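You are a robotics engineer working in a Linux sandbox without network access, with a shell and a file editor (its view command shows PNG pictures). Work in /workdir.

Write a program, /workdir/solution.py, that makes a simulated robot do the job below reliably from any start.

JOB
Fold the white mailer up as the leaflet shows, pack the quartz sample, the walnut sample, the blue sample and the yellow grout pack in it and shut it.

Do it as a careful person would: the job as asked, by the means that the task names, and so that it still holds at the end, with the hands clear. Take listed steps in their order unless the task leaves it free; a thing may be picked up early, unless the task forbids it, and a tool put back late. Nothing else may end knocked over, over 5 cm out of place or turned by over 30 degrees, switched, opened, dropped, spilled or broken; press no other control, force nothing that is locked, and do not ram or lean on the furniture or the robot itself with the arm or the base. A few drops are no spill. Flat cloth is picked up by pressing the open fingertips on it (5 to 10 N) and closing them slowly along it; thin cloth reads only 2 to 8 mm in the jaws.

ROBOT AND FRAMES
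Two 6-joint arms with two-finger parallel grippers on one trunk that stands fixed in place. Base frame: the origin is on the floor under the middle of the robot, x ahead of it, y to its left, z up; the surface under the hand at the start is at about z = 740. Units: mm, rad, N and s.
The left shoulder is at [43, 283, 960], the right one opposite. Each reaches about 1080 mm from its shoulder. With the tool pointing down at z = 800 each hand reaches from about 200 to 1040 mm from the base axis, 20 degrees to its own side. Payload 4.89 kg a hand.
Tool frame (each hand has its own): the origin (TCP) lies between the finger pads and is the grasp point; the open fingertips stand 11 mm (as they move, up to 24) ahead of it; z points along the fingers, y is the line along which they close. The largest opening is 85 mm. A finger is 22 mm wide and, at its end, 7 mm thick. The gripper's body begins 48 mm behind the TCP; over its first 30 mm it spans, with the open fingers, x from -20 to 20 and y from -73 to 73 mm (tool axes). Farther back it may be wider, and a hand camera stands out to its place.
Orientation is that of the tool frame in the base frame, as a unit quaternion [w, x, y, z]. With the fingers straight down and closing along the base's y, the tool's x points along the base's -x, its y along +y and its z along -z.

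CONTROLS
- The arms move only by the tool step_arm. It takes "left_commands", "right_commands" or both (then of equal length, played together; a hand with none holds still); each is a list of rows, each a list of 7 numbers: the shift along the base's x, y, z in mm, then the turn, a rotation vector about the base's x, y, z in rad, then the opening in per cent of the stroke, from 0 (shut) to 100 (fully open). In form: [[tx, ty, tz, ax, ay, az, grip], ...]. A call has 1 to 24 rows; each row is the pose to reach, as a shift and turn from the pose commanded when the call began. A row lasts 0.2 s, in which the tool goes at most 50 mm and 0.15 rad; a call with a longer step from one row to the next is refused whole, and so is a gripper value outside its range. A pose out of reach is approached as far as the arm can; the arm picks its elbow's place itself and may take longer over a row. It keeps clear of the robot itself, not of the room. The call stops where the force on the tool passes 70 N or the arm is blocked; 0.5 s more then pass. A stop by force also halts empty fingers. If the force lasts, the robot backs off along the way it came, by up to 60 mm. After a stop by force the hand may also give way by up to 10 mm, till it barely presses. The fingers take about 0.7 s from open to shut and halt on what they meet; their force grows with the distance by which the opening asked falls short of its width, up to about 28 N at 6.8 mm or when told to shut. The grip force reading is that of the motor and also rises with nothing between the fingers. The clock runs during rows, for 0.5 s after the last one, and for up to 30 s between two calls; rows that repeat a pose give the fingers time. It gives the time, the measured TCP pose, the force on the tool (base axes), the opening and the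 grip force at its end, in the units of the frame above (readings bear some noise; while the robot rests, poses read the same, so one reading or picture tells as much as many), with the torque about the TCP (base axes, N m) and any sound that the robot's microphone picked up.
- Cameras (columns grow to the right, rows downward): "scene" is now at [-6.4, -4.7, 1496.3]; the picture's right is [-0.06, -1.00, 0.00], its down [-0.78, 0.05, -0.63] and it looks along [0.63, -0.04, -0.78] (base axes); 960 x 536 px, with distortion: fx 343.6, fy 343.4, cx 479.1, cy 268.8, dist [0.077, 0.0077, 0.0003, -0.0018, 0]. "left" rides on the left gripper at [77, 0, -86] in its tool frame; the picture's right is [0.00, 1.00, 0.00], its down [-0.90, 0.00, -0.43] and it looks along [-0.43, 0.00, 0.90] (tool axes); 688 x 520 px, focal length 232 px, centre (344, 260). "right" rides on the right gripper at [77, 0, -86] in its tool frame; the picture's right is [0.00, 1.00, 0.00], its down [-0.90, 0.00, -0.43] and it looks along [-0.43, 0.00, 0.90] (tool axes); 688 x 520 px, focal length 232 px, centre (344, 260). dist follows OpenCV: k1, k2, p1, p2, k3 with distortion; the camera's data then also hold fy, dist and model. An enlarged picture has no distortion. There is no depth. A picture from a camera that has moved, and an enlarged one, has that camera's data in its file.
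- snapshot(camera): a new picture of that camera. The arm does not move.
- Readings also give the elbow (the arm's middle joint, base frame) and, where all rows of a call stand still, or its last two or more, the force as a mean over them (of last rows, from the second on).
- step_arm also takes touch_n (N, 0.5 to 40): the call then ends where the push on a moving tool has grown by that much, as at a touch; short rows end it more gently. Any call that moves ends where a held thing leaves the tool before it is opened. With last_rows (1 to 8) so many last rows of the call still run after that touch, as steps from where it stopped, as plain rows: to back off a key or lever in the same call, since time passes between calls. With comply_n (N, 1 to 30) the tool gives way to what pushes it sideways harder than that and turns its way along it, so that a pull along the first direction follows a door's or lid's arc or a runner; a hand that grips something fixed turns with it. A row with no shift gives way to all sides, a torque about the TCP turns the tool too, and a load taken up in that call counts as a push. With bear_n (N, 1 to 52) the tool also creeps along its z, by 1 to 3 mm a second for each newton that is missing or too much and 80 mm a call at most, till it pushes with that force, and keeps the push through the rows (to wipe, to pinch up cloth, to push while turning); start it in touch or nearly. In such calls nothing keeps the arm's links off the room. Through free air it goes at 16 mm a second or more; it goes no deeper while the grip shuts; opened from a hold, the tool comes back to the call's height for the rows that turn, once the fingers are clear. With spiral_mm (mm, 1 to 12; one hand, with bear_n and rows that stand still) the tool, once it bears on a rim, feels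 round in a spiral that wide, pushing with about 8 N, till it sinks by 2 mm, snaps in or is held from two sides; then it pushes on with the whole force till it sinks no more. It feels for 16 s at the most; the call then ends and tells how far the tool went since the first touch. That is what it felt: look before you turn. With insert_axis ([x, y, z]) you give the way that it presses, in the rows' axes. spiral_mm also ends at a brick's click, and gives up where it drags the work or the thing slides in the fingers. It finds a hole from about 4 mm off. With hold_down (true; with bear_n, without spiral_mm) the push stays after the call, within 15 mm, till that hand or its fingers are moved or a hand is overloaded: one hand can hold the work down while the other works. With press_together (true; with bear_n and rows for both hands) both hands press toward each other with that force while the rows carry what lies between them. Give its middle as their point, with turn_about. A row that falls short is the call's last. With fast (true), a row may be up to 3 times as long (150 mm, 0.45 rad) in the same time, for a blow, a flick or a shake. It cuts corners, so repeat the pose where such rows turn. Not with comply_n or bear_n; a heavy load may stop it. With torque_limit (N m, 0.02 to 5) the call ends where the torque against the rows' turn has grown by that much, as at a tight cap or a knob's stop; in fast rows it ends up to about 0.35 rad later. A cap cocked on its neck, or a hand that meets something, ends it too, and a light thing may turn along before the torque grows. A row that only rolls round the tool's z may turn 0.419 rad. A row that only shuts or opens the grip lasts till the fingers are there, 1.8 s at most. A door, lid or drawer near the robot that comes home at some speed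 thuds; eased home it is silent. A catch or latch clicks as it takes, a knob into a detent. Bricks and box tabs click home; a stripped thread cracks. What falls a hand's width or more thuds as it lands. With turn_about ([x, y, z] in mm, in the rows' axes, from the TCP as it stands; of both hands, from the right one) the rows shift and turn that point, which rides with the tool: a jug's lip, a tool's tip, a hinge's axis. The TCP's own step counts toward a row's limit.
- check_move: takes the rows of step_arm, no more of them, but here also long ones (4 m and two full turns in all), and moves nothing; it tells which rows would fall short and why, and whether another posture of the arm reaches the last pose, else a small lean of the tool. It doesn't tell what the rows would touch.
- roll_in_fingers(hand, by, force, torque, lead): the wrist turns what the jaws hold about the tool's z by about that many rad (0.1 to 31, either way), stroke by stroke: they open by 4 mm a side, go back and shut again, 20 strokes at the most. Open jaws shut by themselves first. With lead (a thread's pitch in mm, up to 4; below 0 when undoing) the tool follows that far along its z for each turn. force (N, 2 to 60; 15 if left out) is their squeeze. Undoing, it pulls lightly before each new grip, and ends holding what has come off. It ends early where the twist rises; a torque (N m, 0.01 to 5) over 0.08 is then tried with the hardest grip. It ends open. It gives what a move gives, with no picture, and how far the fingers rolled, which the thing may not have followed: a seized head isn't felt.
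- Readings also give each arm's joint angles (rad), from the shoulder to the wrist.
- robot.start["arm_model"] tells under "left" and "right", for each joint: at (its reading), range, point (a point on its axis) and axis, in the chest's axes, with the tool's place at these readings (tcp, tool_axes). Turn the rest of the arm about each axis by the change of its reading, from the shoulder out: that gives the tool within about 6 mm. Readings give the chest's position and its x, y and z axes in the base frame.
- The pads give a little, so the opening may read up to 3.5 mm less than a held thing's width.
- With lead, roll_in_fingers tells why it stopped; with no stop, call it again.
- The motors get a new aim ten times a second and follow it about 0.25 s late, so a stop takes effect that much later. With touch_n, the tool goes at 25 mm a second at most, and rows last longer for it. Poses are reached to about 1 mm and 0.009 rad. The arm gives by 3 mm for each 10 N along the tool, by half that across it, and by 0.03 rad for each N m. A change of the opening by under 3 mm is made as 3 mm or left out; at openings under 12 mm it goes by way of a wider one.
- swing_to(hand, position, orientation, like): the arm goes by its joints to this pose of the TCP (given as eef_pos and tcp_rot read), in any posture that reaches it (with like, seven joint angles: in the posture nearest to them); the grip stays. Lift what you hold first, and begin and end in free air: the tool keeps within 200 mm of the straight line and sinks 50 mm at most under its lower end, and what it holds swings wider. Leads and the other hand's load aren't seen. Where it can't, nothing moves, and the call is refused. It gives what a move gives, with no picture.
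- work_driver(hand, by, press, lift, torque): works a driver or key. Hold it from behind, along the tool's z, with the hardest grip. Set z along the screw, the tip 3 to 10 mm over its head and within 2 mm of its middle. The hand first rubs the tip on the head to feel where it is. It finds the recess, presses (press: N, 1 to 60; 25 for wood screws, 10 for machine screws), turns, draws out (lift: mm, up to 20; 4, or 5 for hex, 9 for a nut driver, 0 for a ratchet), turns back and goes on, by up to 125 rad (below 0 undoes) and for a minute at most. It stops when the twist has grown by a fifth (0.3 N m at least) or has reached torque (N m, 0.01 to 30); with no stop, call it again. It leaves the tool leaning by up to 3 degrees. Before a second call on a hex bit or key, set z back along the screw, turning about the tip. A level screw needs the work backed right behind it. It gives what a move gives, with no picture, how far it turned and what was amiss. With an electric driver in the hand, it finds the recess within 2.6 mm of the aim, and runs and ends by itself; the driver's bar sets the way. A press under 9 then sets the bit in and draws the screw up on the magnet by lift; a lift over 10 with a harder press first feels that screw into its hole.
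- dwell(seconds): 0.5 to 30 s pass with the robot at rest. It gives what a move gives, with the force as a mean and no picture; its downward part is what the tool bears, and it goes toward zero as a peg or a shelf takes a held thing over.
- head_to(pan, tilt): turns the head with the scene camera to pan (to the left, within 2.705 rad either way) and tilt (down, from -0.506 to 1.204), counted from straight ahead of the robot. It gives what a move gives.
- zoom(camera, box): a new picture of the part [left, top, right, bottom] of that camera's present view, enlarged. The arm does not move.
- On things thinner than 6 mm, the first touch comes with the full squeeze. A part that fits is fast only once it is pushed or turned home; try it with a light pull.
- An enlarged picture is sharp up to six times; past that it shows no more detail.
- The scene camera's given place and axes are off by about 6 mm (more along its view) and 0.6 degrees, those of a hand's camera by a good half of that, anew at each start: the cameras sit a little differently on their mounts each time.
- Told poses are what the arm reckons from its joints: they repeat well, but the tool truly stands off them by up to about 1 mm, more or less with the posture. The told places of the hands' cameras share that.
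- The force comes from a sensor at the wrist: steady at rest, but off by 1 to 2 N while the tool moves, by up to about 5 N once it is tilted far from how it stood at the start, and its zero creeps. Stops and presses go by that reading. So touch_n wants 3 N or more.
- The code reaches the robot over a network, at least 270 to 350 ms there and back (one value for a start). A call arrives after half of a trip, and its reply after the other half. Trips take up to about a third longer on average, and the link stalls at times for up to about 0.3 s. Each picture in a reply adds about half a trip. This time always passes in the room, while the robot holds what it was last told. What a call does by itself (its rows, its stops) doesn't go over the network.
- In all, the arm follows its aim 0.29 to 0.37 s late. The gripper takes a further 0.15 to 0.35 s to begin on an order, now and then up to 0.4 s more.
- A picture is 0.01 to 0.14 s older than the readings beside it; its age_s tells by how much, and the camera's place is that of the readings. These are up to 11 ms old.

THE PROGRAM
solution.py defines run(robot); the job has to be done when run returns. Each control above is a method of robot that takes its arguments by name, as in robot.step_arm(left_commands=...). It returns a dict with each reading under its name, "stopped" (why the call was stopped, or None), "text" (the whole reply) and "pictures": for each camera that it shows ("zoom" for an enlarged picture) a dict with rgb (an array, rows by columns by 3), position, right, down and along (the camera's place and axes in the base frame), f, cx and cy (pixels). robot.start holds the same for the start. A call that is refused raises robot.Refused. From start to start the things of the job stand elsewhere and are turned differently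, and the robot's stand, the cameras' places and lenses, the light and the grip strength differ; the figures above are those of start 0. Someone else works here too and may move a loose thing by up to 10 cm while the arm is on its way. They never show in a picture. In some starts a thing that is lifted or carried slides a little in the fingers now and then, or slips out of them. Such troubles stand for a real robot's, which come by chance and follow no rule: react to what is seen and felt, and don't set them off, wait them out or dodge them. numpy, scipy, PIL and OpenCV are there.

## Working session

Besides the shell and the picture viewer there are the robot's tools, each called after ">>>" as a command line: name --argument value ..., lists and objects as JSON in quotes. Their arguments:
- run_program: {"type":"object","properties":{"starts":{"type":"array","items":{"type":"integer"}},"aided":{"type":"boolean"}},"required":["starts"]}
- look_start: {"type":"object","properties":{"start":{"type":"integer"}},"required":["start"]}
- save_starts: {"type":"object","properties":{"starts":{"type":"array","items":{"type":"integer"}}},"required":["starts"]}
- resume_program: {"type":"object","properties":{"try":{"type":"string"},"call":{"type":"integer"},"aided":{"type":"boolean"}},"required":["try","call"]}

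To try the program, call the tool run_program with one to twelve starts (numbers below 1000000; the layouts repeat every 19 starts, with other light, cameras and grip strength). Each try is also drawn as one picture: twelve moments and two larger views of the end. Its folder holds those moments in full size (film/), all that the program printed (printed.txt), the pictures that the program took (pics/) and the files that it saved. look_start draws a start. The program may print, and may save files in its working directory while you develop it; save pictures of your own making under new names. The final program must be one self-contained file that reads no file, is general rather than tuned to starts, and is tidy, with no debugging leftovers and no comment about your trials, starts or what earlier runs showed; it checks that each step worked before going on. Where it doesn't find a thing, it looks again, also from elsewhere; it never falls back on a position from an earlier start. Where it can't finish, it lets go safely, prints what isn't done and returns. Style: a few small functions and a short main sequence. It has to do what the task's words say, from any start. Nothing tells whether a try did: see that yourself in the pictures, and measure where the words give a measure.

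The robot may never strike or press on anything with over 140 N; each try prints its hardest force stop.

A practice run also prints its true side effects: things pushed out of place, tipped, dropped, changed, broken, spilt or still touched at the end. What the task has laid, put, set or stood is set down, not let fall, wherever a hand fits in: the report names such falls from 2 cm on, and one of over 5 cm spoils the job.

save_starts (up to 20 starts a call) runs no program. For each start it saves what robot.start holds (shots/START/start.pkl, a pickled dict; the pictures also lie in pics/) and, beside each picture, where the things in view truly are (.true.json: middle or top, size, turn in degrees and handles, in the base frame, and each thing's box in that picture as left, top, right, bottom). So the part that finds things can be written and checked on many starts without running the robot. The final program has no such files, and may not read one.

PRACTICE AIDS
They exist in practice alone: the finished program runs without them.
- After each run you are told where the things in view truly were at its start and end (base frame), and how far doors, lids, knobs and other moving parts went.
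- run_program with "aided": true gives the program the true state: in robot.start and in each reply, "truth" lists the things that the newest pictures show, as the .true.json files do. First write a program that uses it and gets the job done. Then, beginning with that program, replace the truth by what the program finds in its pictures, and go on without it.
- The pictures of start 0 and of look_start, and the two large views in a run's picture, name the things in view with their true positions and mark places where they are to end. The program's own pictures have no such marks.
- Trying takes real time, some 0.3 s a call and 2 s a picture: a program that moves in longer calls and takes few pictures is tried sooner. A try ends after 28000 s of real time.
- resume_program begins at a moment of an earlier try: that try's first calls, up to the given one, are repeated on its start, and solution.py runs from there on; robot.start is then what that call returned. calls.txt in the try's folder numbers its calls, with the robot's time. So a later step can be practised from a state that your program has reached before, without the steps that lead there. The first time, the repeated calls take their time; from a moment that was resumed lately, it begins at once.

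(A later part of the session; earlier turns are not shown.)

```bash
cd /workdir; ls; wc -l src/*.py; cat dev/build.sh; cat src/a_head.py src/d_rig.py
```

```text
__pycache__
dev
pics
runs
shots
solution.py
src
start0
   41 src/a_head.py
  155 src/b_shapes.py
  180 src/c_vision.py
  305 src/d_rig.py
  130 src/e_samples.py
  332 src/f_fold.py
   52 src/g_main.py
 1195 total
#!/bin/bash
# build.sh [extra files] -> solution.py
cd /workdir; cat src/[a-g]_*.py "$@" > solution.py; python3 -m py_compile solution.py
"""Folds a roll-end mailer from its flat blank, packs four samples in it and shuts it.

Places are given in the mailer's frame: u to the right, v toward the lid, z up from the table.
A side s is -1 (left) or 1 (right), an end e is -1 (front) or 1 (back). Angles are in degrees.
"""
import re
from collections import defaultdict

import cv2
import numpy as np
from scipy.spatial.transform import Rotation

TABLE = 740.0
U, V, Z = np.eye(3)
SIDES = (-1, 1)
HAND = {-1: 'left', 1: 'right'}


class Failed(Exception):
    """A step did not work, and trying again did not help."""


def vec(*parts):
    return np.array(parts, float)


def unit(v):
    return v / np.linalg.norm(v, axis=-1, keepdims=True)


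def sin(a):
    return np.sin(np.radians(a))


def cos(a):
    return np.cos(np.radians(a))


def turn(axis, a):
    return cv2.Rodrigues(np.radians(a) * axis)[0]

# ---------------------------------------------------------------- moving

class Blocked(Exception):
    """A move was stopped by force, or lost what it carried."""


def tool(z, x):
    """Tool axes with the fingers along z and the camera's side toward x."""
    z = unit(vec(*z))
    x = unit(x - z * (x @ z))
    return np.column_stack([x, np.cross(z, x), z])


UPRIGHT = tool(-Z, -V)


def tip_ahead(grip):
    """How far the fingertips stand ahead of the TCP at this opening (per cent)."""
    return np.sqrt(57.5 ** 2 - (.425 * grip - 5.5) ** 2) - 33


def rotvec(R):
    return Rotation.from_matrix(R).as_rotvec()


def between(a, b, f):
    return a[0] + f * (b[0] - a[0]), cv2.Rodrigues(f * rotvec(b[1] @ a[1].T))[0] @ a[1], a[2] + f * (b[2] - a[2])


class Rig:
    """The robot and what it knows. A pose is (TCP, axes, grip) in the base frame; a waypoint is
    (fingertips, axes, grip) in the mailer's frame."""

    def __init__(self, robot):
        self.robot, self.reply = robot, robot.start
        self.box = defaultdict(float, x=650, y=0, yaw=-90)
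        self.mounts = {(camera, k): 0. for camera in ('scene', 'left', 'right') for k in range(6)}
        self.aim = {s: self.measured(s, min(self.width(s) / .85, 100)) for s in SIDES}
        self.scene = self.seen = self.edge = self.carrier = None
        self.bent, self.folded, self.clicks = {}, set(), 0

    def note(self, reply):
        self.reply = reply
        self.clicks += str(reply.get('heard')).count('click')

    def width(self, s):
        return max(self.reply[HAND[s] + '_width'], 0)

    def holds(self, s):
        return s == self.carrier and self.reply[HAND[s] + '_grip_force'] > 2.5

    def measured(self, s, grip):
        w, x, y, z = self.reply[HAND[s] + '_tcp_rot']
        return vec(*self.reply[HAND[s] + '_eef_pos']), Rotation.from_quat([x, y, z, w]).as_matrix(), grip

    def pose(self, waypoint):
        (M, o), (tip, R, grip) = stand(self.box), waypoint
        return o + M @ (tip - R[:, 2] * tip_ahead(grip)), M @ R, grip

    def waypoint(self, pose):
        (M, o), (p, R, grip) = stand(self.box), pose
        return M.T @ (p + R[:, 2] * tip_ahead(grip) - o), M.T @ R, grip

    def here(self, s):
        return self.waypoint(self.aim[s])

    def rows(self, goals, step):
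        """The poses of both hands, row by row, from where they are through the goals."""
        rows, last = [], self.aim
        for goal in goals:
            n = max(max(np.linalg.norm(goal[s][0] - last[s][0]) / step,
                        np.linalg.norm(rotvec(goal[s][1] @ last[s][1].T)) / .14) for s in SIDES)
            n = max(int(np.ceil(n - 1e-6)), 1)
            rows += [{s: between(last[s], goal[s], (k + 1) / n) for s in SIDES} for k in range(n)]
            last = goal
        return rows

    def settle(self, s):
        """A hand that fell short of its aim, by more than it gives under load, goes on from where it is."""
        now = self.measured(s, self.aim[s][2])
        if np.linalg.norm(now[0] - self.aim[s][0]) > 4 + np.linalg.norm(self.reply[HAND[s] + '_ft_force']) / 2.5:
            self.aim = {**self.aim, s: now}

    def go(self, paths, step=40, **options):
        """Moves the hands along their waypoints. Gives whether a touch that was asked for ended it."""
        hands, goals = set(paths), [{**self.aim, **{s: self.pose(path[min(i, len(path) - 1)]) for s, path in paths.items()}}
                                    for i in range(max(map(len, paths.values())))]
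        while goals:
            rows = self.rows(goals, step)
            rows, goals = rows[:24], rows[24:]
            self.note(self.robot.step_arm(**options, **{HAND[s] + '_commands': np.array([
                [*row[s][0] - self.aim[s][0], *rotvec(row[s][1] @ self.aim[s][1].T), row[s][2]]
                for row in rows]).tolist() for s in hands}))
            why = self.reply['stopped']
            if not why:
                self.aim = rows[-1]
                for s in hands:
                    self.settle(s)
                continue
            n = int(re.search(r'row (\d+)|$', why).group(1) or 1)
            self.aim = {s: self.measured(s, rows[:n][-1][s][2]) for s in SIDES}
            if 'as was asked' in why:
                return True
            if 'left the tool' not in why or self.carrier and not self.holds(self.carrier):
                raise Blocked(why)
            hands, goals = SIDES, rows[n:] + goals or rows[-1:]
        return False

    def move(self, s, path, step=40, **options):
        return self.go({s: path}, step, **options)

    def dwell(self, seconds):
        self.note(self.robot.dwell(seconds=seconds))

    def turn_head(self, pan, tilt):
        self.robot.head_to(pan=pan, tilt=tilt)
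        self.scene = View(self.robot.snapshot(camera='scene')['pictures']['scene'], 'scene', self.mounts)

    def zoom(self, points, margin):
        """An enlarged scene picture that holds the points with a margin (mm) around them."""
        pixels = self.scene.project(np.array(points))
        low, high = pixels.min(0), pixels.max(0)
        half = max(((high - low) / 2 + margin * self.scene.f / 850) / (1, .56)) * vec(1, .56)
        half *= min(1, *(self.scene.size / 2 - 1) / half)
        middle = np.clip((low + high) / 2, half, self.scene.size - 1 - half)
        box = [int(p) for p in (*middle - half, *middle + half)]
        return View(self.robot.zoom(camera='scene', box=box)['pictures']['zoom'], 'scene', self.mounts)

    def survey(self):
        return self.zoom([(x, y, TABLE) for x in (430, 1050) for y in (-600, 600)], 40)

    def hand_view(self, s):
        picture = self.robot.snapshot(camera=HAND[s])['pictures'][HAND[s]]
        return View(picture, HAND[s], self.mounts, .75 if self.width(s) > 60 else .545)


def shifted(waypoint, by):
    return (waypoint[0] + by, *waypoint[1:])


def backed(waypoint, by):
    return shifted(waypoint, -by * waypoint[1][:, 2])


def touching(point, normal, R):
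    """Shut fingers whose foremost corner lies on the plane through the point with this normal."""
    return point + normal * (11 * abs(normal @ R[:, 0]) + 7 * abs(normal @ R[:, 1])), R, 0


def leaning(s, lean):
    """Fingers that point inward and down from the side s, the camera to the front."""
    return tool((-s * sin(lean), 0, -cos(lean)), -V)


def sideways(s):
    """Fingers that point down and close along v, the camera to the side s."""
    return tool(-Z, s * U)


def gate(s, R=UPRIGHT, grip=0, z=130):
    """The place beside the mailer by which a hand comes and goes, clear of the lid and its wings."""
    return vec(s * 280, -20, z), R, grip


def home(g, s):
    """Out of the scene camera's sight."""
    return g.waypoint((vec(520, s * -480, TABLE + 324), tool(-Z, -U), 0))


def way_to(s, goal, z=110):
    """Waypoints from home to a goal that is free from above."""
    (u, v, _), R, grip = goal
    return [gate(s, R, grip), (vec(u, min(v, -20), z), R, grip), (vec(u, v, z), R, grip), goal]


def way_home(g, s):
    tip, R, grip = g.here(s)
    path = []
    if tip[2] < 8 and grip > 0:
        grip = min(grip + 8, 100)
        path += [(tip + 18 * Z, R, grip)] * 2
    z = max(tip[2], 110)
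    path.append((vec(*tip[:2], z), R, grip))
    if s * tip[0] < 260:
        path += [(vec(tip[0], min(tip[1], -20), z), R, grip), gate(s, R, grip, max(z, 130))]
    return path + [home(g, s)]


def park(g, sides=SIDES):
    away = [s for s in sides if np.linalg.norm(g.here(s)[0] - home(g, s)[0]) > 5]
    if away:
        g.go({s: way_home(g, s) for s in away})
    for s in away:
        if np.linalg.norm(g.measured(s, 0)[0] - g.aim[s][0]) > 1:
            g.aim[s] = g.measured(s, 0)


def back_out(g):
    """After a stop: hands that are down set down what they carry, open a little and draw back."""
    carrying, g.carrier = [s for s in SIDES if g.holds(s)], None
    for s in carrying:
        g.move(s, [shifted(g.here(s), -g.here(s)[0][2] * Z)], step=3, touch_n=5)
    for s in SIDES:
        tip, R, grip = g.here(s)
        if tip[2] < 290:
            grip = min(max(grip, g.width(s) / .85) + 12, 100)
            g.move(s, [(tip, R, grip)] * 2 + [backed((tip, R, grip), 90)], step=15)


def press_down(g, s, u, v, R, grip, depth):
    """Holds the card on the table with the open fingertips."""
    above = (vec(u, v, 12), R, grip)
    g.move(s, way_to(s, above))
    g.move(s, [shifted(above, -(12 + depth) * Z)], step=4)


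def clamp(g, s, u=70):
    press_down(g, s, s * u, -3, sideways(s), 50, 5)


def hold_aside(g, s):
    press_down(g, s, s * 232, 25, sideways(s), 62, 8)


# ---------------------------------------------------------------- keeping track

def corners(box):
    return [R @ vec(u, v, 0) + o for name, (R, o) in MAILER.parts(box).items() for u, v in PANELS[name][3]]


def measure(g, box, names):
    """A close look at the mailer where it is thought to be: how well it fits, its state and the view."""
    box, place = defaultdict(float, box), {'x': 10, 'y': 10, 'yaw': 3}
    view = g.zoom(corners(box), 50)
    search(view, MAILER, box, 20, 6, 4)
    fit([view], MAILER, box, place, (6, 4, 3))
    for name in PANELS:
        if name in names:
            scan(view, box, name, 16 if name in g.folded else 180)
    angles = {name: 3 for name in (*names, *WALLS) if box[name]}
    return fit([view], MAILER, box, {**place, **angles}, (4, 3, 2, 2)), box, view


def look(g, names=()):
    """Measures the mailer's place and the named panels, with both hands out of sight."""
    park(g)
    best = measure(g, g.box, names)
    for pan, enough in ((0, .62), (.12, .5), (-.12, .5)):
        if best[0] > enough:
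            break
        g.turn_head(pan, .9)
        box = defaultdict(float, g.box)
        search(g.zoom(corners(box), 160), MAILER, box, 128, 40, 8)
        best = max(best, measure(g, box, names), key=lambda b: b[0])
    if best[0] < .45:
        raise Failed('the mailer is not to be seen')
    _, g.box, g.seen = best


def ensure(g, what, done, step, names=(), tries=3):
    """Takes the step, and measures the named panels after it, until done() holds."""
    for _ in range(tries):
        if done():
            return
        try:
            step()
        except Blocked:
            back_out(g)
        look(g, names)
    if not done():
        raise Failed(what)


def find_blank(g):
    """Finds the blank and the table's edge, and with the blank as a target, the cameras' true places."""
    mounts = {(camera, k): (6 if k < 3 else .6) * (1 if camera == 'scene' else .6) for camera, k in g.mounts}
    place = {'x': 20, 'y': 20, 'yaw': 5}
    for pan, tilt in ((0, .9), (0, .9), (.15, .8), (-.15, 1.)):
        park(g)
        g.turn_head(pan, tilt)
        g.mounts.update(dict.fromkeys(g.mounts, 0.))
        if search(g.survey(), MAILER, g.box, 240, 180, 12) < .6:
            continue
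        views = []
        for way in (lambda s: (vec(s * 140, 90, 160), UPRIGHT, 0), lambda s: (vec(s * 230, 20, 160), sideways(-s), 0)):
            g.go({s: [way(s)] for s in SIDES})
            g.dwell(.5)
            views += [g.hand_view(s) for s in SIDES]
        g.go({s: [home(g, s)] for s in SIDES})
        near = g.zoom(corners(g.box), 40)
        fit(views, MAILER, g.box, place, (25, 18, 12))
        if fit([near] + views, MAILER, g.box, {**place, **mounts}, (20, 14, 9, 6, 4, 3, 2, 2)) > .78:
            g.box['yaw'] = (g.box['yaw'] + 270) % 360 - 270
            g.edge = find_edge(g.survey(), g.box['x'])
            if g.edge:
                return
    raise Failed('the blank or the edge of the table is not to be seen')


def edge_v(g, u=0):
    """The v at which the table's edge crosses the line u."""
    (M, o), (E, e) = stand(g.box), stand(g.edge)
    return (e - o - u * M[:, 0]) @ E[:, 1] / (M[:, 1] @ E[:, 1])
```

```bash
cd /workdir; cat src/e_samples.py src/g_main.py
```

```text
# ---------------------------------------------------------------- samples

PACKING = tool((0, sin(7), -cos(7)), -V)


def find_samples(g, wanted):
    """The states of those wanted samples that lie on the table, and the plan in which they were found."""
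    park(g)
    for pan, tilt in ((.2, .85), (-.2, .95), (0, .9)):
        view = g.survey()
        plan, found = Plan(view, g.edge, g.box), {}
        for sample in wanted:
            score, state = plan.guess(sample)
            if score > .3 and fit([view], sample, state, {'x': 15, 'y': 15, 'yaw': 10}, (12, 9, 6, 4, 3)) > .35:
                found[sample] = state
        if len(found) == len(wanted):
            break
        g.turn_head(pan, tilt)
    return found, plan


def grasp(g, sample, state, extra):
    """Fingers round the sample where it lies, open by extra (mm), leaning away from the lid."""
    (R, o), (M, origin) = stand(state), stand(g.box)
    along = M.T @ R[:, 0] * -np.sign(R[0, 0] + 1e-9)
    return M.T @ (o - origin) + 4.5 * Z, tool(-Z * cos(7) - along * sin(7), along), (sample.size[1] + extra) / .85


def close_look(g, s, sample, state):
    """The sample's state as the hand's camera sees it from above."""
    above, seen = grasp(g, sample, state, 30), defaultdict(float, state)
    g.move(s, [shifted(above, z * Z - 32 * above[1][:, 0] * (1, 1, 0)) for z in (150, 65)])
    view = g.hand_view(s)
    score = search(view, sample, seen, 24, 12, 4)
    fit([view], sample, seen, {'x': 10, 'y': 10, 'z': 5, 'yaw': 6}, (8, 6, 5))
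    seen['z'] = 0
    if score < .6 or np.linalg.norm(stand(seen)[1] - stand(state)[1]) > 20:
        raise Blocked('it is no longer there')
    return seen


def pick(g, s, sample, state):
    """Takes the sample up; a carton is squeezed a little more each time, just till it is held."""
    state = close_look(g, s, sample, state)
    around = grasp(g, sample, state, 17)
    g.move(s, [shifted(around, z * Z) for z in (45, 22, 22)])
    if g.move(s, [around], step=5, touch_n=8):
        raise Blocked('a finger met something')
    for squeeze in (2, 3, 4, 5, 6, 7) if sample is YELLOW else (11,):
        g.move(s, [grasp(g, sample, state, 4)] * 2 + [grasp(g, sample, state, -squeeze)] * 4)
        if g.reply[HAND[s] + '_grip_force'] > 6:
            break
    g.carrier = s
    g.move(s, [shifted(g.here(s), 28 * Z)], step=10)
    if not g.holds(s) or abs(g.width(s) + 1.5 - sample.size[1]) > 4.5:
        raise Blocked('it is not in the fingers')


def set_down(g, sample, s, places, R, clear):
    """Carries the sample by the places, lowers it from the height clear till it stands, and lets go."""
    (u, v, _), grip = places[-1], g.aim[s][2]
    g.move(s, [(vec(*place), R, grip) for place in (*places, (u, v, clear))], step=25)
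    if not g.holds(s):
        raise Blocked('it has left the fingers')
    g.move(s, [(vec(u, v, -1), R, grip)], step=3, touch_n=5)
    g.carrier = None
    free = (g.here(s)[0], R, (sample.size[1] + 7) / .85)
    g.move(s, [free] * 3 + [shifted(free, 30 * Z), (vec(u, v, 100), *free[1:])], step=15)


def side_of(g, state):
    return -1 if state['y'] > g.box['y'] else 1


def free_spot(g, plan, sample, state, least):
    """The nearest bare place for the sample that is at least so far to its side."""
    x, y = plan.cells[..., 0], plan.cells[..., 1]
    R, o = stand(state)
    own = (abs((plan.cells - o) @ R)[..., :2] < sample.size[:2] / 2 + 18).all(-1)
    bare = plan.share(plan.wood | own, (135, 105), 0)
    out = y * np.sign(state['y']) - least - 33
    cost = np.hypot(x - o[0], y - o[1]) + 5000 * (1 - bare) + 1e4 * ((out < 0) | (out > 45) | (x < g.edge['x'] + 100))
    return defaultdict(float, x=x.flat[cost.argmin()], y=y.flat[cost.argmin()], yaw=0)


def make_room(g):
    """Puts aside those samples that lie where the blank or the hands have to go."""
    for _ in range(10):
        found, plan = find_samples(g, SAMPLES)
        if len(found) < len(SAMPLES):
            raise Failed(' and '.join(f'the {sample.name}' for sample in SAMPLES if sample not in found) + ' not found')
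        least = {sample: max(345, np.sign(state['y']) * g.box['y'] + 285) for sample, state in found.items()}
        near = [sample for sample, state in found.items() if least[sample] > abs(
            placed(sample, state, sample.edges(state, 0 * U))[:, 0, 1]).min()]
        if not near:
            return
        sample = max(near, key=lambda n: abs(found[n]['y']))
        s = side_of(g, found[sample])
        spot, R, _ = grasp(g, sample, free_spot(g, plan, sample, found[sample], least[sample]), 0)
        try:
            pick(g, s, sample, found[sample])
            set_down(g, sample, s, [spot + 28 * Z], R, 24)
        except Blocked:
            back_out(g)
    raise Failed('the samples could not be moved out of the way')


def pack(g, sample, u, clear):
    """Lays the sample in the box at u. Gives False where it slipped from the fingers into the box."""
    over_box = False
    for _ in range(5):
        state = find_samples(g, [sample])[0].get(sample)
        if not state and over_box:
            return False
        if not state:
            raise Failed(f'the {sample.name} not found')
        s = side_of(g, state)
        try:
            pick(g, s, sample, state)
            set_down(g, sample, s, [(s * 200, -8, 35), (s * 190, -8, 102), (u, 2, 100), (u, 6, 90)], PACKING, clear)
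        except Blocked:
            over_box = np.linalg.norm(g.here(s)[0][:2]) < 125
            back_out(g)
            look(g)
        else:
            look(g)
            return True
    raise Failed(f'the {sample.name} could not be packed')


# ---------------------------------------------------------------- the job

def fold_to(g, what, names, least, step):
    """Folds until the first of the named panels rests at the least angle or more."""
    ensure(g, f'the {what} does not stay folded', lambda: g.box[names[0]] > least, step, names)
    g.folded.add(names[0])


def form_box(g):
    front, back = ([('wall', e), ('ear', -1, e), ('ear', 1, e)] for e in SIDES)
    make_room(g)
    bring_to_edge(g, -108)
    fold_to(g, 'front wall', front, 82, lambda: fold_front(g))
    bring_to_edge(g, -10)
    make_room(g)
    fold_to(g, 'back wall', back, 60, lambda: raise_lid(g))
    fold_to(g, 'back wall', back, 82, lambda: fold_back(g))
    for s in (1, -1):
        for e in (1, -1):
            fold_to(g, f'{HAND[s]} ear', [('ear', s, e), *WALLS], 76, lambda: fold_ear(g, s, e))
    ensure(g, 'the walls do not stay upright', lambda: min(map(g.box.get, WALLS)) > 83, lambda: stand_walls(g), WALLS)
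    for s in SIDES:
        ensure(g, f'the {HAND[s]} wall is not folded', lambda: g.box['outer', s] > 45, lambda: fold_side(g, s), WALLS)
    x = max(560, g.edge['x'] + 80)
    ensure(g, 'the box could not be slid onto the table', lambda: abs(g.box['x'] - x) < 15, lambda: slide_box(g, x))


def fill_box(g):
    """Makes two stacks. Once something has slipped in, the hand feels its way down from the rim."""
    tidy = True
    for sample, u, clear in ((QUARTZ, -32, 27), (WALNUT, -32, 47), (BLUE, 32, 27), (YELLOW, 32, 45)):
        tidy &= pack(g, sample, u, clear if tidy else 88)


def shut_box(g):
    for s in SIDES:
        fold_to(g, f'{HAND[s]} wing', [('wing', s)], 86, lambda: fold_wing(g, s))
    fold_to(g, 'tuck flap', ['tuck'], 30, lambda: bend_tuck(g))
    ensure(g, 'the lid does not stay shut', lambda: g.box['lid'] > 80 and lid_is_down(g.seen, g.box), lambda: shut_lid(g))


def run(robot):
    g = Rig(robot)
    try:
        find_blank(g)
        form_box(g)
        fill_box(g)
        shut_box(g)
    except (Failed, Blocked) as why:
        print(f'Not done: {why}.')
        back_out(g)
        park(g)
```

```bash
cd /workdir; cat src/f_fold.py
```

```text
# ---------------------------------------------------------------- folding
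# A crease that was held at some angle springs back to about REST of it, so each is bent past its place.

REST = .585


def overbend(g, name, goal, first):
    """How far to bend a crease so that it rests at the goal: first, then more by what it fell short."""
    g.bent[name] = min(g.bent[name] + (goal - g.box[name]) / REST, first + 14) if g.box[name] > 45 and name in g.bent else first
    return g.bent[name]


def sweep(start, end, by=12):
    return np.linspace(start, end, int(abs(end - start) / by) + 2)


def drag_spot(g, s):
    """Where shut fingers can press on the card, over the table and clear of what stands up."""
    if g.box['outer', s] > 45:
        return vec(s * 70, 0, 0), sideways(s)
    if g.box['wall', 1] > 45:
        return vec(s * 228, 25, 0), sideways(s)
    return vec(s * 145, 22 * (g.box['wall', -1] > 45), 0), UPRIGHT


def drag(g, x):
    """Slides the blank with both hands till it lies square before the robot at x."""
    (M, o), goal = stand(g.box), vec(x, 0, TABLE)
    shift, swing = 1.15 * M.T @ (goal - o), 1.15 * (g.edge['yaw'] - g.box['yaw'])

    def finger(s, f, z):
        T, (spot, R) = turn(Z, f * swing), drag_spot(g, s)
        return T @ spot + z * Z + f * shift, T @ R, 0
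    g.go({s: way_to(s, finger(s, 0, 12)) for s in SIDES})
    g.go({s: [finger(s, 0, -3)] for s in SIDES}, step=4)
    g.go({s: [finger(s, f, -3) for f in np.linspace(0, 1, 7)[1:]] for s in SIDES}, step=6)
    g.go({s: [finger(s, 1, z) for z in (12, 130)] for s in SIDES}, step=20)
    g.box.update(x=x, y=0, yaw=g.edge['yaw'])


def bring_to_edge(g, overhang):
    """Lays the blank so that the table's edge runs along v = overhang."""
    x = g.edge['x'] - overhang
    ensure(g, 'the blank could not be brought to the edge of the table',
           lambda: abs(g.box['x'] - x) < 6 and abs(g.box['y']) < 12 and abs(g.box['yaw'] - g.edge['yaw']) < 2.2,
           lambda: drag(g, x), tries=5)


def on_wall(e, u, a, R, r=55):
    """Shut fingers on the outer face of the front or back wall, r from its crease, as it stands at a."""
    out, normal = vec(0, e * cos(a), sin(a)), vec(0, e * sin(a), -cos(a))
    return touching(vec(u, e * 66.5, 1.5) + r * out + 1.5 * normal, normal, R)


def fold_front(g, s=1):
    """Lifts the front wall from below, where it overhangs the table."""
    R, now = tool((0, sin(30), -cos(30)), s * U), g.box['wall', -1]
    most = overbend(g, ('wall', -1), 88, 159)

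    def push(a):
        if a >= 60:
            return on_wall(-1, s * 70, a, R, 59 if a < 100 else 55)
        end = vec(s * 70, -66.5, 1.5) + 73 * vec(0, -cos(a), sin(a)) + 1.5 * vec(0, -sin(a), -cos(a))
        return end + 14 * R[:, 2] + 7 * vec(0, -cos(30), -sin(30)), R, 0
    press_down(g, -s, -s * 38, 30, UPRIGHT, 100, 8)
    start = max(now - 15, 0)
    g.move(s, way_to(s, shifted(push(start), -15 * V), 130))
    g.move(s, [push(a) for a in sweep(start, most)], step=6)
    g.dwell(4)
    g.move(s, [push(a) for a in sweep(most, 70, 20)] + [shifted(push(70), vec(0, -10, 60))], step=10)
    g.box.update({('wall', -1): 88, ('ear', -1, -1): -15, ('ear', 1, -1): -15})


def under_tuck(s, a):
    """Shut fingers under the side of the tuck flap, as the back wall and the lid stand at a."""
    R, normal = leaning(s, np.interp(a, (80, 130), (52, 25))), vec(0, sin(a), -cos(a))
    side = vec(s * np.interp(a, (80, 130), (92, 82)), 66.5 + 216 * cos(a), 1.5 + 216 * sin(a))
    return touching(side + 20 * R[:, 2] + (1.5 + 20 * max(0, -normal @ R[:, 2])) * normal, normal, R)


def raise_lid(g, s=1):
    """Rocks the blank on the table's edge to get a finger under the lid, and swings that up."""
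    R = leaning(s, 52)

    def rocked(held, a):
        T, pivot = turn(U, a), edge_v(g) * V
        return pivot + T @ (held[0] - pivot), T @ held[1], held[2]
    if g.box['wall', 1] < 12:
        g.move(s, [(vec(s * 240, 280, 100), R, 0), (vec(s * 125, 280, 60), R, 0), (vec(s * 125, 280, 12), R, 0)])
        clamp(g, -s, 10)
        held = g.here(-s)
        g.move(-s, [rocked(held, a) for a in (3, 6, 9, 12)])
        g.move(s, [(vec(s * 76, 280, 12), R, 0)], step=15)
        g.move(-s, [rocked(held, a) for a in (9, 6, 3, 0)])
        g.move(s, [under_tuck(s, a) for a in (10, 20, 30, 45, 60, 75, 60, 45, 30, 18)], step=15)
        park(g, [-s])
        start = 30
    else:
        start = max(g.box['wall', 1] - 10, 8)
        g.move(s, [shifted(under_tuck(s, start), vec(s * u, 0, z)) for u, z in ((180, 80), (60, 0), (0, 0))])
    hold_aside(g, -s)
    g.move(s, [under_tuck(s, a) for a in sweep(start, 138, 15)], step=15)
    g.dwell(3)
    g.move(s, [under_tuck(s, a) for a in sweep(138, 60, 15)] + [shifted(under_tuck(s, 60), s * 200 * U)], step=20)
    g.box['wall', 1] = 72


def push_back_wall(g, s, most, seconds):
    """Pushes the back wall forward from behind, with fingers that lean clear of the lid."""
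    def push(a):
        lean = np.interp(a, (90, 140), (48, 25))
        R = turn(V, s * np.interp(a, (90, 140), (35, 10))) @ tool((0, -sin(lean), -cos(lean)), s * U)
        return on_wall(1, s * 55, a, R)
    start = g.box['wall', 1] - 12
    way = [(vec(s * 270, 150, 110), *push(start)[1:]), shifted(push(start), vec(s * 120, 35, 10)), shifted(push(start), 15 * V)]
    g.move(s, way)
    g.move(s, [push(a) for a in sweep(start, most)], step=6)
    g.dwell(seconds)
    g.move(s, [push(a) for a in sweep(most, start, 20)], step=10)
    g.move(s, way[::-1])


def fold_back(g, s=1):
    hold_aside(g, -s)
    push_back_wall(g, s, overbend(g, ('wall', 1), 88, 159), 4)
    g.box.update({('wall', 1): 88, ('ear', -1, 1): -15, ('ear', 1, 1): -15})


def flap_push(s, crease, e, a, r, R, clear=0):
    """Shut fingers on a flap of the front or back, r from its upright crease, as it stands at a."""
    normal = s * U * sin(a) + e * V * cos(a)
    return touching(crease + r * (s * U * cos(a) - e * V * sin(a)) + (1.5 + clear) * normal, normal, R)


def fold_ear(g, s, e):
    name = 'ear', s, e
    start, most = min(g.box[name] - 8, 60), overbend(g, name, 85, 148)

    def push(a, clear=0):
        R = leaning(s, 50 if e > 0 else np.interp(a, (20, 80, 130), (0, 30, 40)))
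        z = 16 if e > 0 else np.interp(a, (60, 110), (42, 18))
        return flap_push(s, vec(s * 105, e * 67, z), e, a, 48, R, clear)
    clamp(g, -s)
    if e > 0:
        near = push(start, 14)
        g.move(s, [(vec(s * 280, near[0][1] + 20, 100), *near[1:]), shifted(near, s * 60 * U), near])
    else:
        g.move(s, way_to(s, push(start, 28 if start < 20 else 10)))
    g.move(s, [push(a) for a in sweep(start, most, 20)], step=8)
    g.dwell(4)
    g.move(s, [push(a) for a in sweep(most, 65, 20)], step=10)
    g.move(s, [shifted(push(65), vec(s * u, 0, z)) for u, z in ((50, 30), (130, 90))])
    g.box.update({name: 85, ('wall', e): min(g.box['wall', e], 82)})


def stand_walls(g, s=-1):
    """Folding the ears leaves the walls leaning outward; this pushes them upright again."""
    clamp(g, -s)
    g.move(s, way_to(s, on_wall(-1, s * 70, min(g.box['wall', -1] - 15, 60), UPRIGHT)))
    g.move(s, [on_wall(-1, s * 70, a, UPRIGHT) for a in (75, 93, 93, 70)], step=6)
    park(g, [s])
    push_back_wall(g, s, 93, .5)
    g.box.update(dict.fromkeys(WALLS, 88))


def astride(s, inner, outer, z):
    """Fingers that point down with their faces at these distances from the middle, on the side s."""
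    return vec(s * (inner + outer) / 2, 0, z), UPRIGHT, (outer - inner) / .85


def raise_side(g, s):
    """Lifts the side from below, at the corner that overhangs the table, and takes it between the fingers."""
    R, corner = tool((-s * sin(35), -sin(12), -cos(35)), -V), np.clip(edge_v(g, s * 260) - 28, -52, -40)

    def push(a):
        out, normal = vec(s * cos(a), 0, sin(a)), vec(s * sin(a), 0, -cos(a))
        end = vec(s * 108.3, np.interp(a, (25, 75), (corner, 0)), 1.5) + 152 * out + 1.5 * normal
        if a < 35:
            return end + 16 * R[:, 2] + 8 * vec(s * cos(35), 0, -sin(35)), R, 0
        return touching(end - 22 * out, normal, R)
    below = shifted(push(0), s * 20 * U)
    g.move(s, way_to(s, shifted(below, 35 * Z)))
    if g.move(s, [below], step=5, touch_n=10):
        raise Blocked('the corner lies over the table')
    g.move(s, [push(a) for a in (0, 5, 10, 20, 33, 45, 60, 75, 88)], step=9)
    g.move(s, [astride(s, 121, 121 + w, 133) for w in (0, 15, 30, 45, 60, 72, 72)])


def roll_side(g, s):
    """Turns the inner wall over the ears with one finger, while the other keeps the outer wall up."""
    def roll(a, outer=None):
        inner = 105 - 58 * sin(a) + 1.5 * cos(a) + 7 * (a < 90)
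        return astride(s, inner, outer or inner + 72, 76 + 58 * cos(a) + 1.5 * sin(a))
    g.move(s, [roll(a) for a in range(0, 91, 15)] + [roll(105, 117), roll(120, 112), roll(130, 111)], step=6)
    g.move(s, [astride(s, 64, 111, 26), astride(s, 70, 111, 16)], step=5)


def squeeze_side(g, s):
    g.move(s, [astride(s, u, 110.5, 16) for u in (75, 80, 85, 90, 95, 100, 100)] + [astride(s, 104.5, 104.5, 16)] * 3)
    g.move(s, [astride(s, 72, 116, 16)] * 3)


def press_side(g, s):
    """Presses the inner wall down from above. Gives whether it stood there."""
    g.move(s, [astride(s, 72, 116, 95)] + [astride(s, 101, 101, 95)] * 3 + [astride(s, 101, 101, 82)], step=20)
    g.move(s, [astride(s, 101, 101, 68)], step=4)
    g.dwell(4)
    felt = g.reply[HAND[s] + '_ft_force'][2] > 8
    g.move(s, [astride(s, 101, 101, 95)], step=10)
    return felt


def fold_side(g, s):
    """Rolls the side over the ears, then squeezes and presses it till both tabs have clicked home."""
    bring_to_edge(g, -10)
    clamp(g, -s)
    raise_side(g, s)
    g.clicks = 0
    roll_side(g, s)
    for _ in range(3):
        for _ in range(3):
            squeeze_side(g, s)
            if g.clicks >= 2:
                break
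        if not press_side(g, s) or g.clicks >= 2:
            break
        g.move(s, [astride(s, 72, 120, z) for z in (95, 95, 95, 16)], step=10)
    if g.clicks < 2:
        raise Failed(f'the {HAND[s]} wall does not lock')
    g.box.update({(part, s): 90 for part in ('outer', 'top', 'inner')})
    g.box.update({name: 90 for name in (('ear', s, -1), ('ear', s, 1))} | dict.fromkeys(WALLS, 88.5))


def slide_box(g, x, s=1):
    clamp(g, s, 0)
    M, o = stand(g.box)
    g.move(s, [shifted(g.here(s), 1.04 * M.T @ (vec(x, 0, TABLE) - o))], step=8)
    g.box.update(x=x, y=0)


def on_tuck(u, lid, tuck, d):
    """The point of the tuck flap that is d from its crease, the way out along it, and its outer normal."""
    out, normal = vec(0, -sin(lid + tuck), cos(lid + tuck)), vec(0, cos(lid + tuck), sin(lid + tuck))
    return vec(u, 66.5, 74.5) + 128.4 * vec(0, -sin(lid), cos(lid)) + d * out, out, normal


def round_tuck(s, tuck, grip):
    point, out, _ = on_tuck(s * 25, 0, tuck, 30)
    return point, tool(-out, s * U), grip


def take_tuck(g, s):
    tuck = g.box['tuck']
    g.move(s, [backed(round_tuck(s, tuck, 70), by) for by in (68, 0)], step=30)
    g.move(s, [round_tuck(s, tuck, grip) for grip in (50, 30, 15, 0, 0, 0)])


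def leave_tuck(g, s, tuck):
    free = round_tuck(s, tuck, 35)
    g.move(s, [free] * 3 + [backed(free, 70), gate(s, z=300)], step=30)


def fold_wing(g, s):
    """Bends a wing of the lid forward, while the other hand holds the lid by its tuck flap."""
    name, R = ('wing', s), leaning(s, 55)
    start, most = max(g.box[name] - 10, 0), overbend(g, name, 92, 158)

    def push(a, clear=0):
        return flap_push(s, vec(s * 97.3, 66.5, 150), 1, a, 45, R, clear)
    take_tuck(g, -s)
    near = push(start, 15)
    g.move(s, [(vec(s * 270, near[0][1], 170), R, 0), (vec(s * 220, near[0][1], 150), R, 0), near])
    g.move(s, [push(a) for a in sweep(start, most, 20)], step=8)
    g.dwell(4)
    g.move(s, [push(a) for a in sweep(most, 65, 20)] + [shifted(push(65), vec(s * 50, -20, 0))], step=12)
    g.move(s, [gate(s, z=150)])
    leave_tuck(g, -s, g.box['tuck'])
    g.box[name] = 92


def stop_behind(g, s):
    """Sets a finger behind the box, so that it cannot slide away. Gives the way there."""
    R = tool((-s * .55, -.6, -.58), s * U)
    stop = touching(vec(s * 20, 68.5, 45), V, R)
    way = [(vec(s * 270, 110, 120), R, 0), shifted(stop, vec(s * 100, 25, 0)), shifted(stop, 15 * V), stop]
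    g.move(s, way)
    return way


def bend_tuck(g, s=1):
    take_tuck(g, s)
    g.move(s, [round_tuck(s, a, 0) for a in sweep(g.box['tuck'], 72)], step=25)
    g.dwell(3)
    g.move(s, [round_tuck(s, a, 0) for a in sweep(72, 42)], step=25)
    leave_tuck(g, s, 42)
    g.box['tuck'] = 42


def over_corner(s, lid, tuck, d, clear=0):
    """Open fingers astride the tuck's crease: one on the tuck flap, d from it, one closing in on the lid."""
    lean = np.interp(lid + tuck, (90, 176), (-8, 24))
    across = vec(0, cos(lean), sin(lean))
    (point, _, normal), (crease, _, top) = on_tuck(0, lid, tuck, d), on_tuck(0, lid, 0, 0)
    point = point + (1.5 + clear + 7 * max(0, normal @ across)) * normal
    width = min((1.5 + (crease - point) @ top) / (across @ top) + 1.5 * max(0, 45 - lid) + 2 * clear, 80)
    return point + width / 2 * across, tool((0, sin(lean), -cos(lean)), s * U), width / .85


def on_lid(s, lid, d, lean):
    """Open fingers of which the back one lies on the lid, d from the tuck's crease."""
    point, _, top = on_tuck(0, lid, 0, -d)
    return point + 1.5 * top - 34 * vec(0, cos(lean), sin(lean)), tool((0, sin(lean), -cos(lean)), s * U), 80


def shut_lid(g, s=1):
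    """Curls the tuck flap and swings the lid down with it, so that it enters behind the front wall."""
    if g.box['lid'] > 80:
        g.box.update(lid=40, tuck=62)
        look(g, ['lid'])
    lid, tuck = g.box['lid'], g.box['tuck']
    way = stop_behind(g, -s)
    near = over_corner(s, lid, tuck, 52, 15)
    g.move(s, [gate(s, *near[1:], z=300), (vec(*near[0][:2], 300), *near[1:]), near])
    curl = (6, 58, 53), (14, 75, 53), (22, 90, 52), (32, 103, 50), (42, 111, 48), (51, 112, 46), (60, 112, 44), (70, 108, 38)
    g.move(s, [over_corner(s, max(a, lid), t, d) for a, t, d in ((lid, tuck, 52), *curl) if t >= tuck], step=8)
    g.move(s, [on_lid(s, *c) for c in ((73, 40, 16), (80, 38, 8), (86, 34, 3), (93, 30, 0))], step=5)
    g.dwell(4)
    g.move(s, [shifted(g.here(s), z * Z) for z in (20, 110)], step=10)
    g.move(-s, way[::-1])
    g.box.update(lid=90, tuck=90)
```

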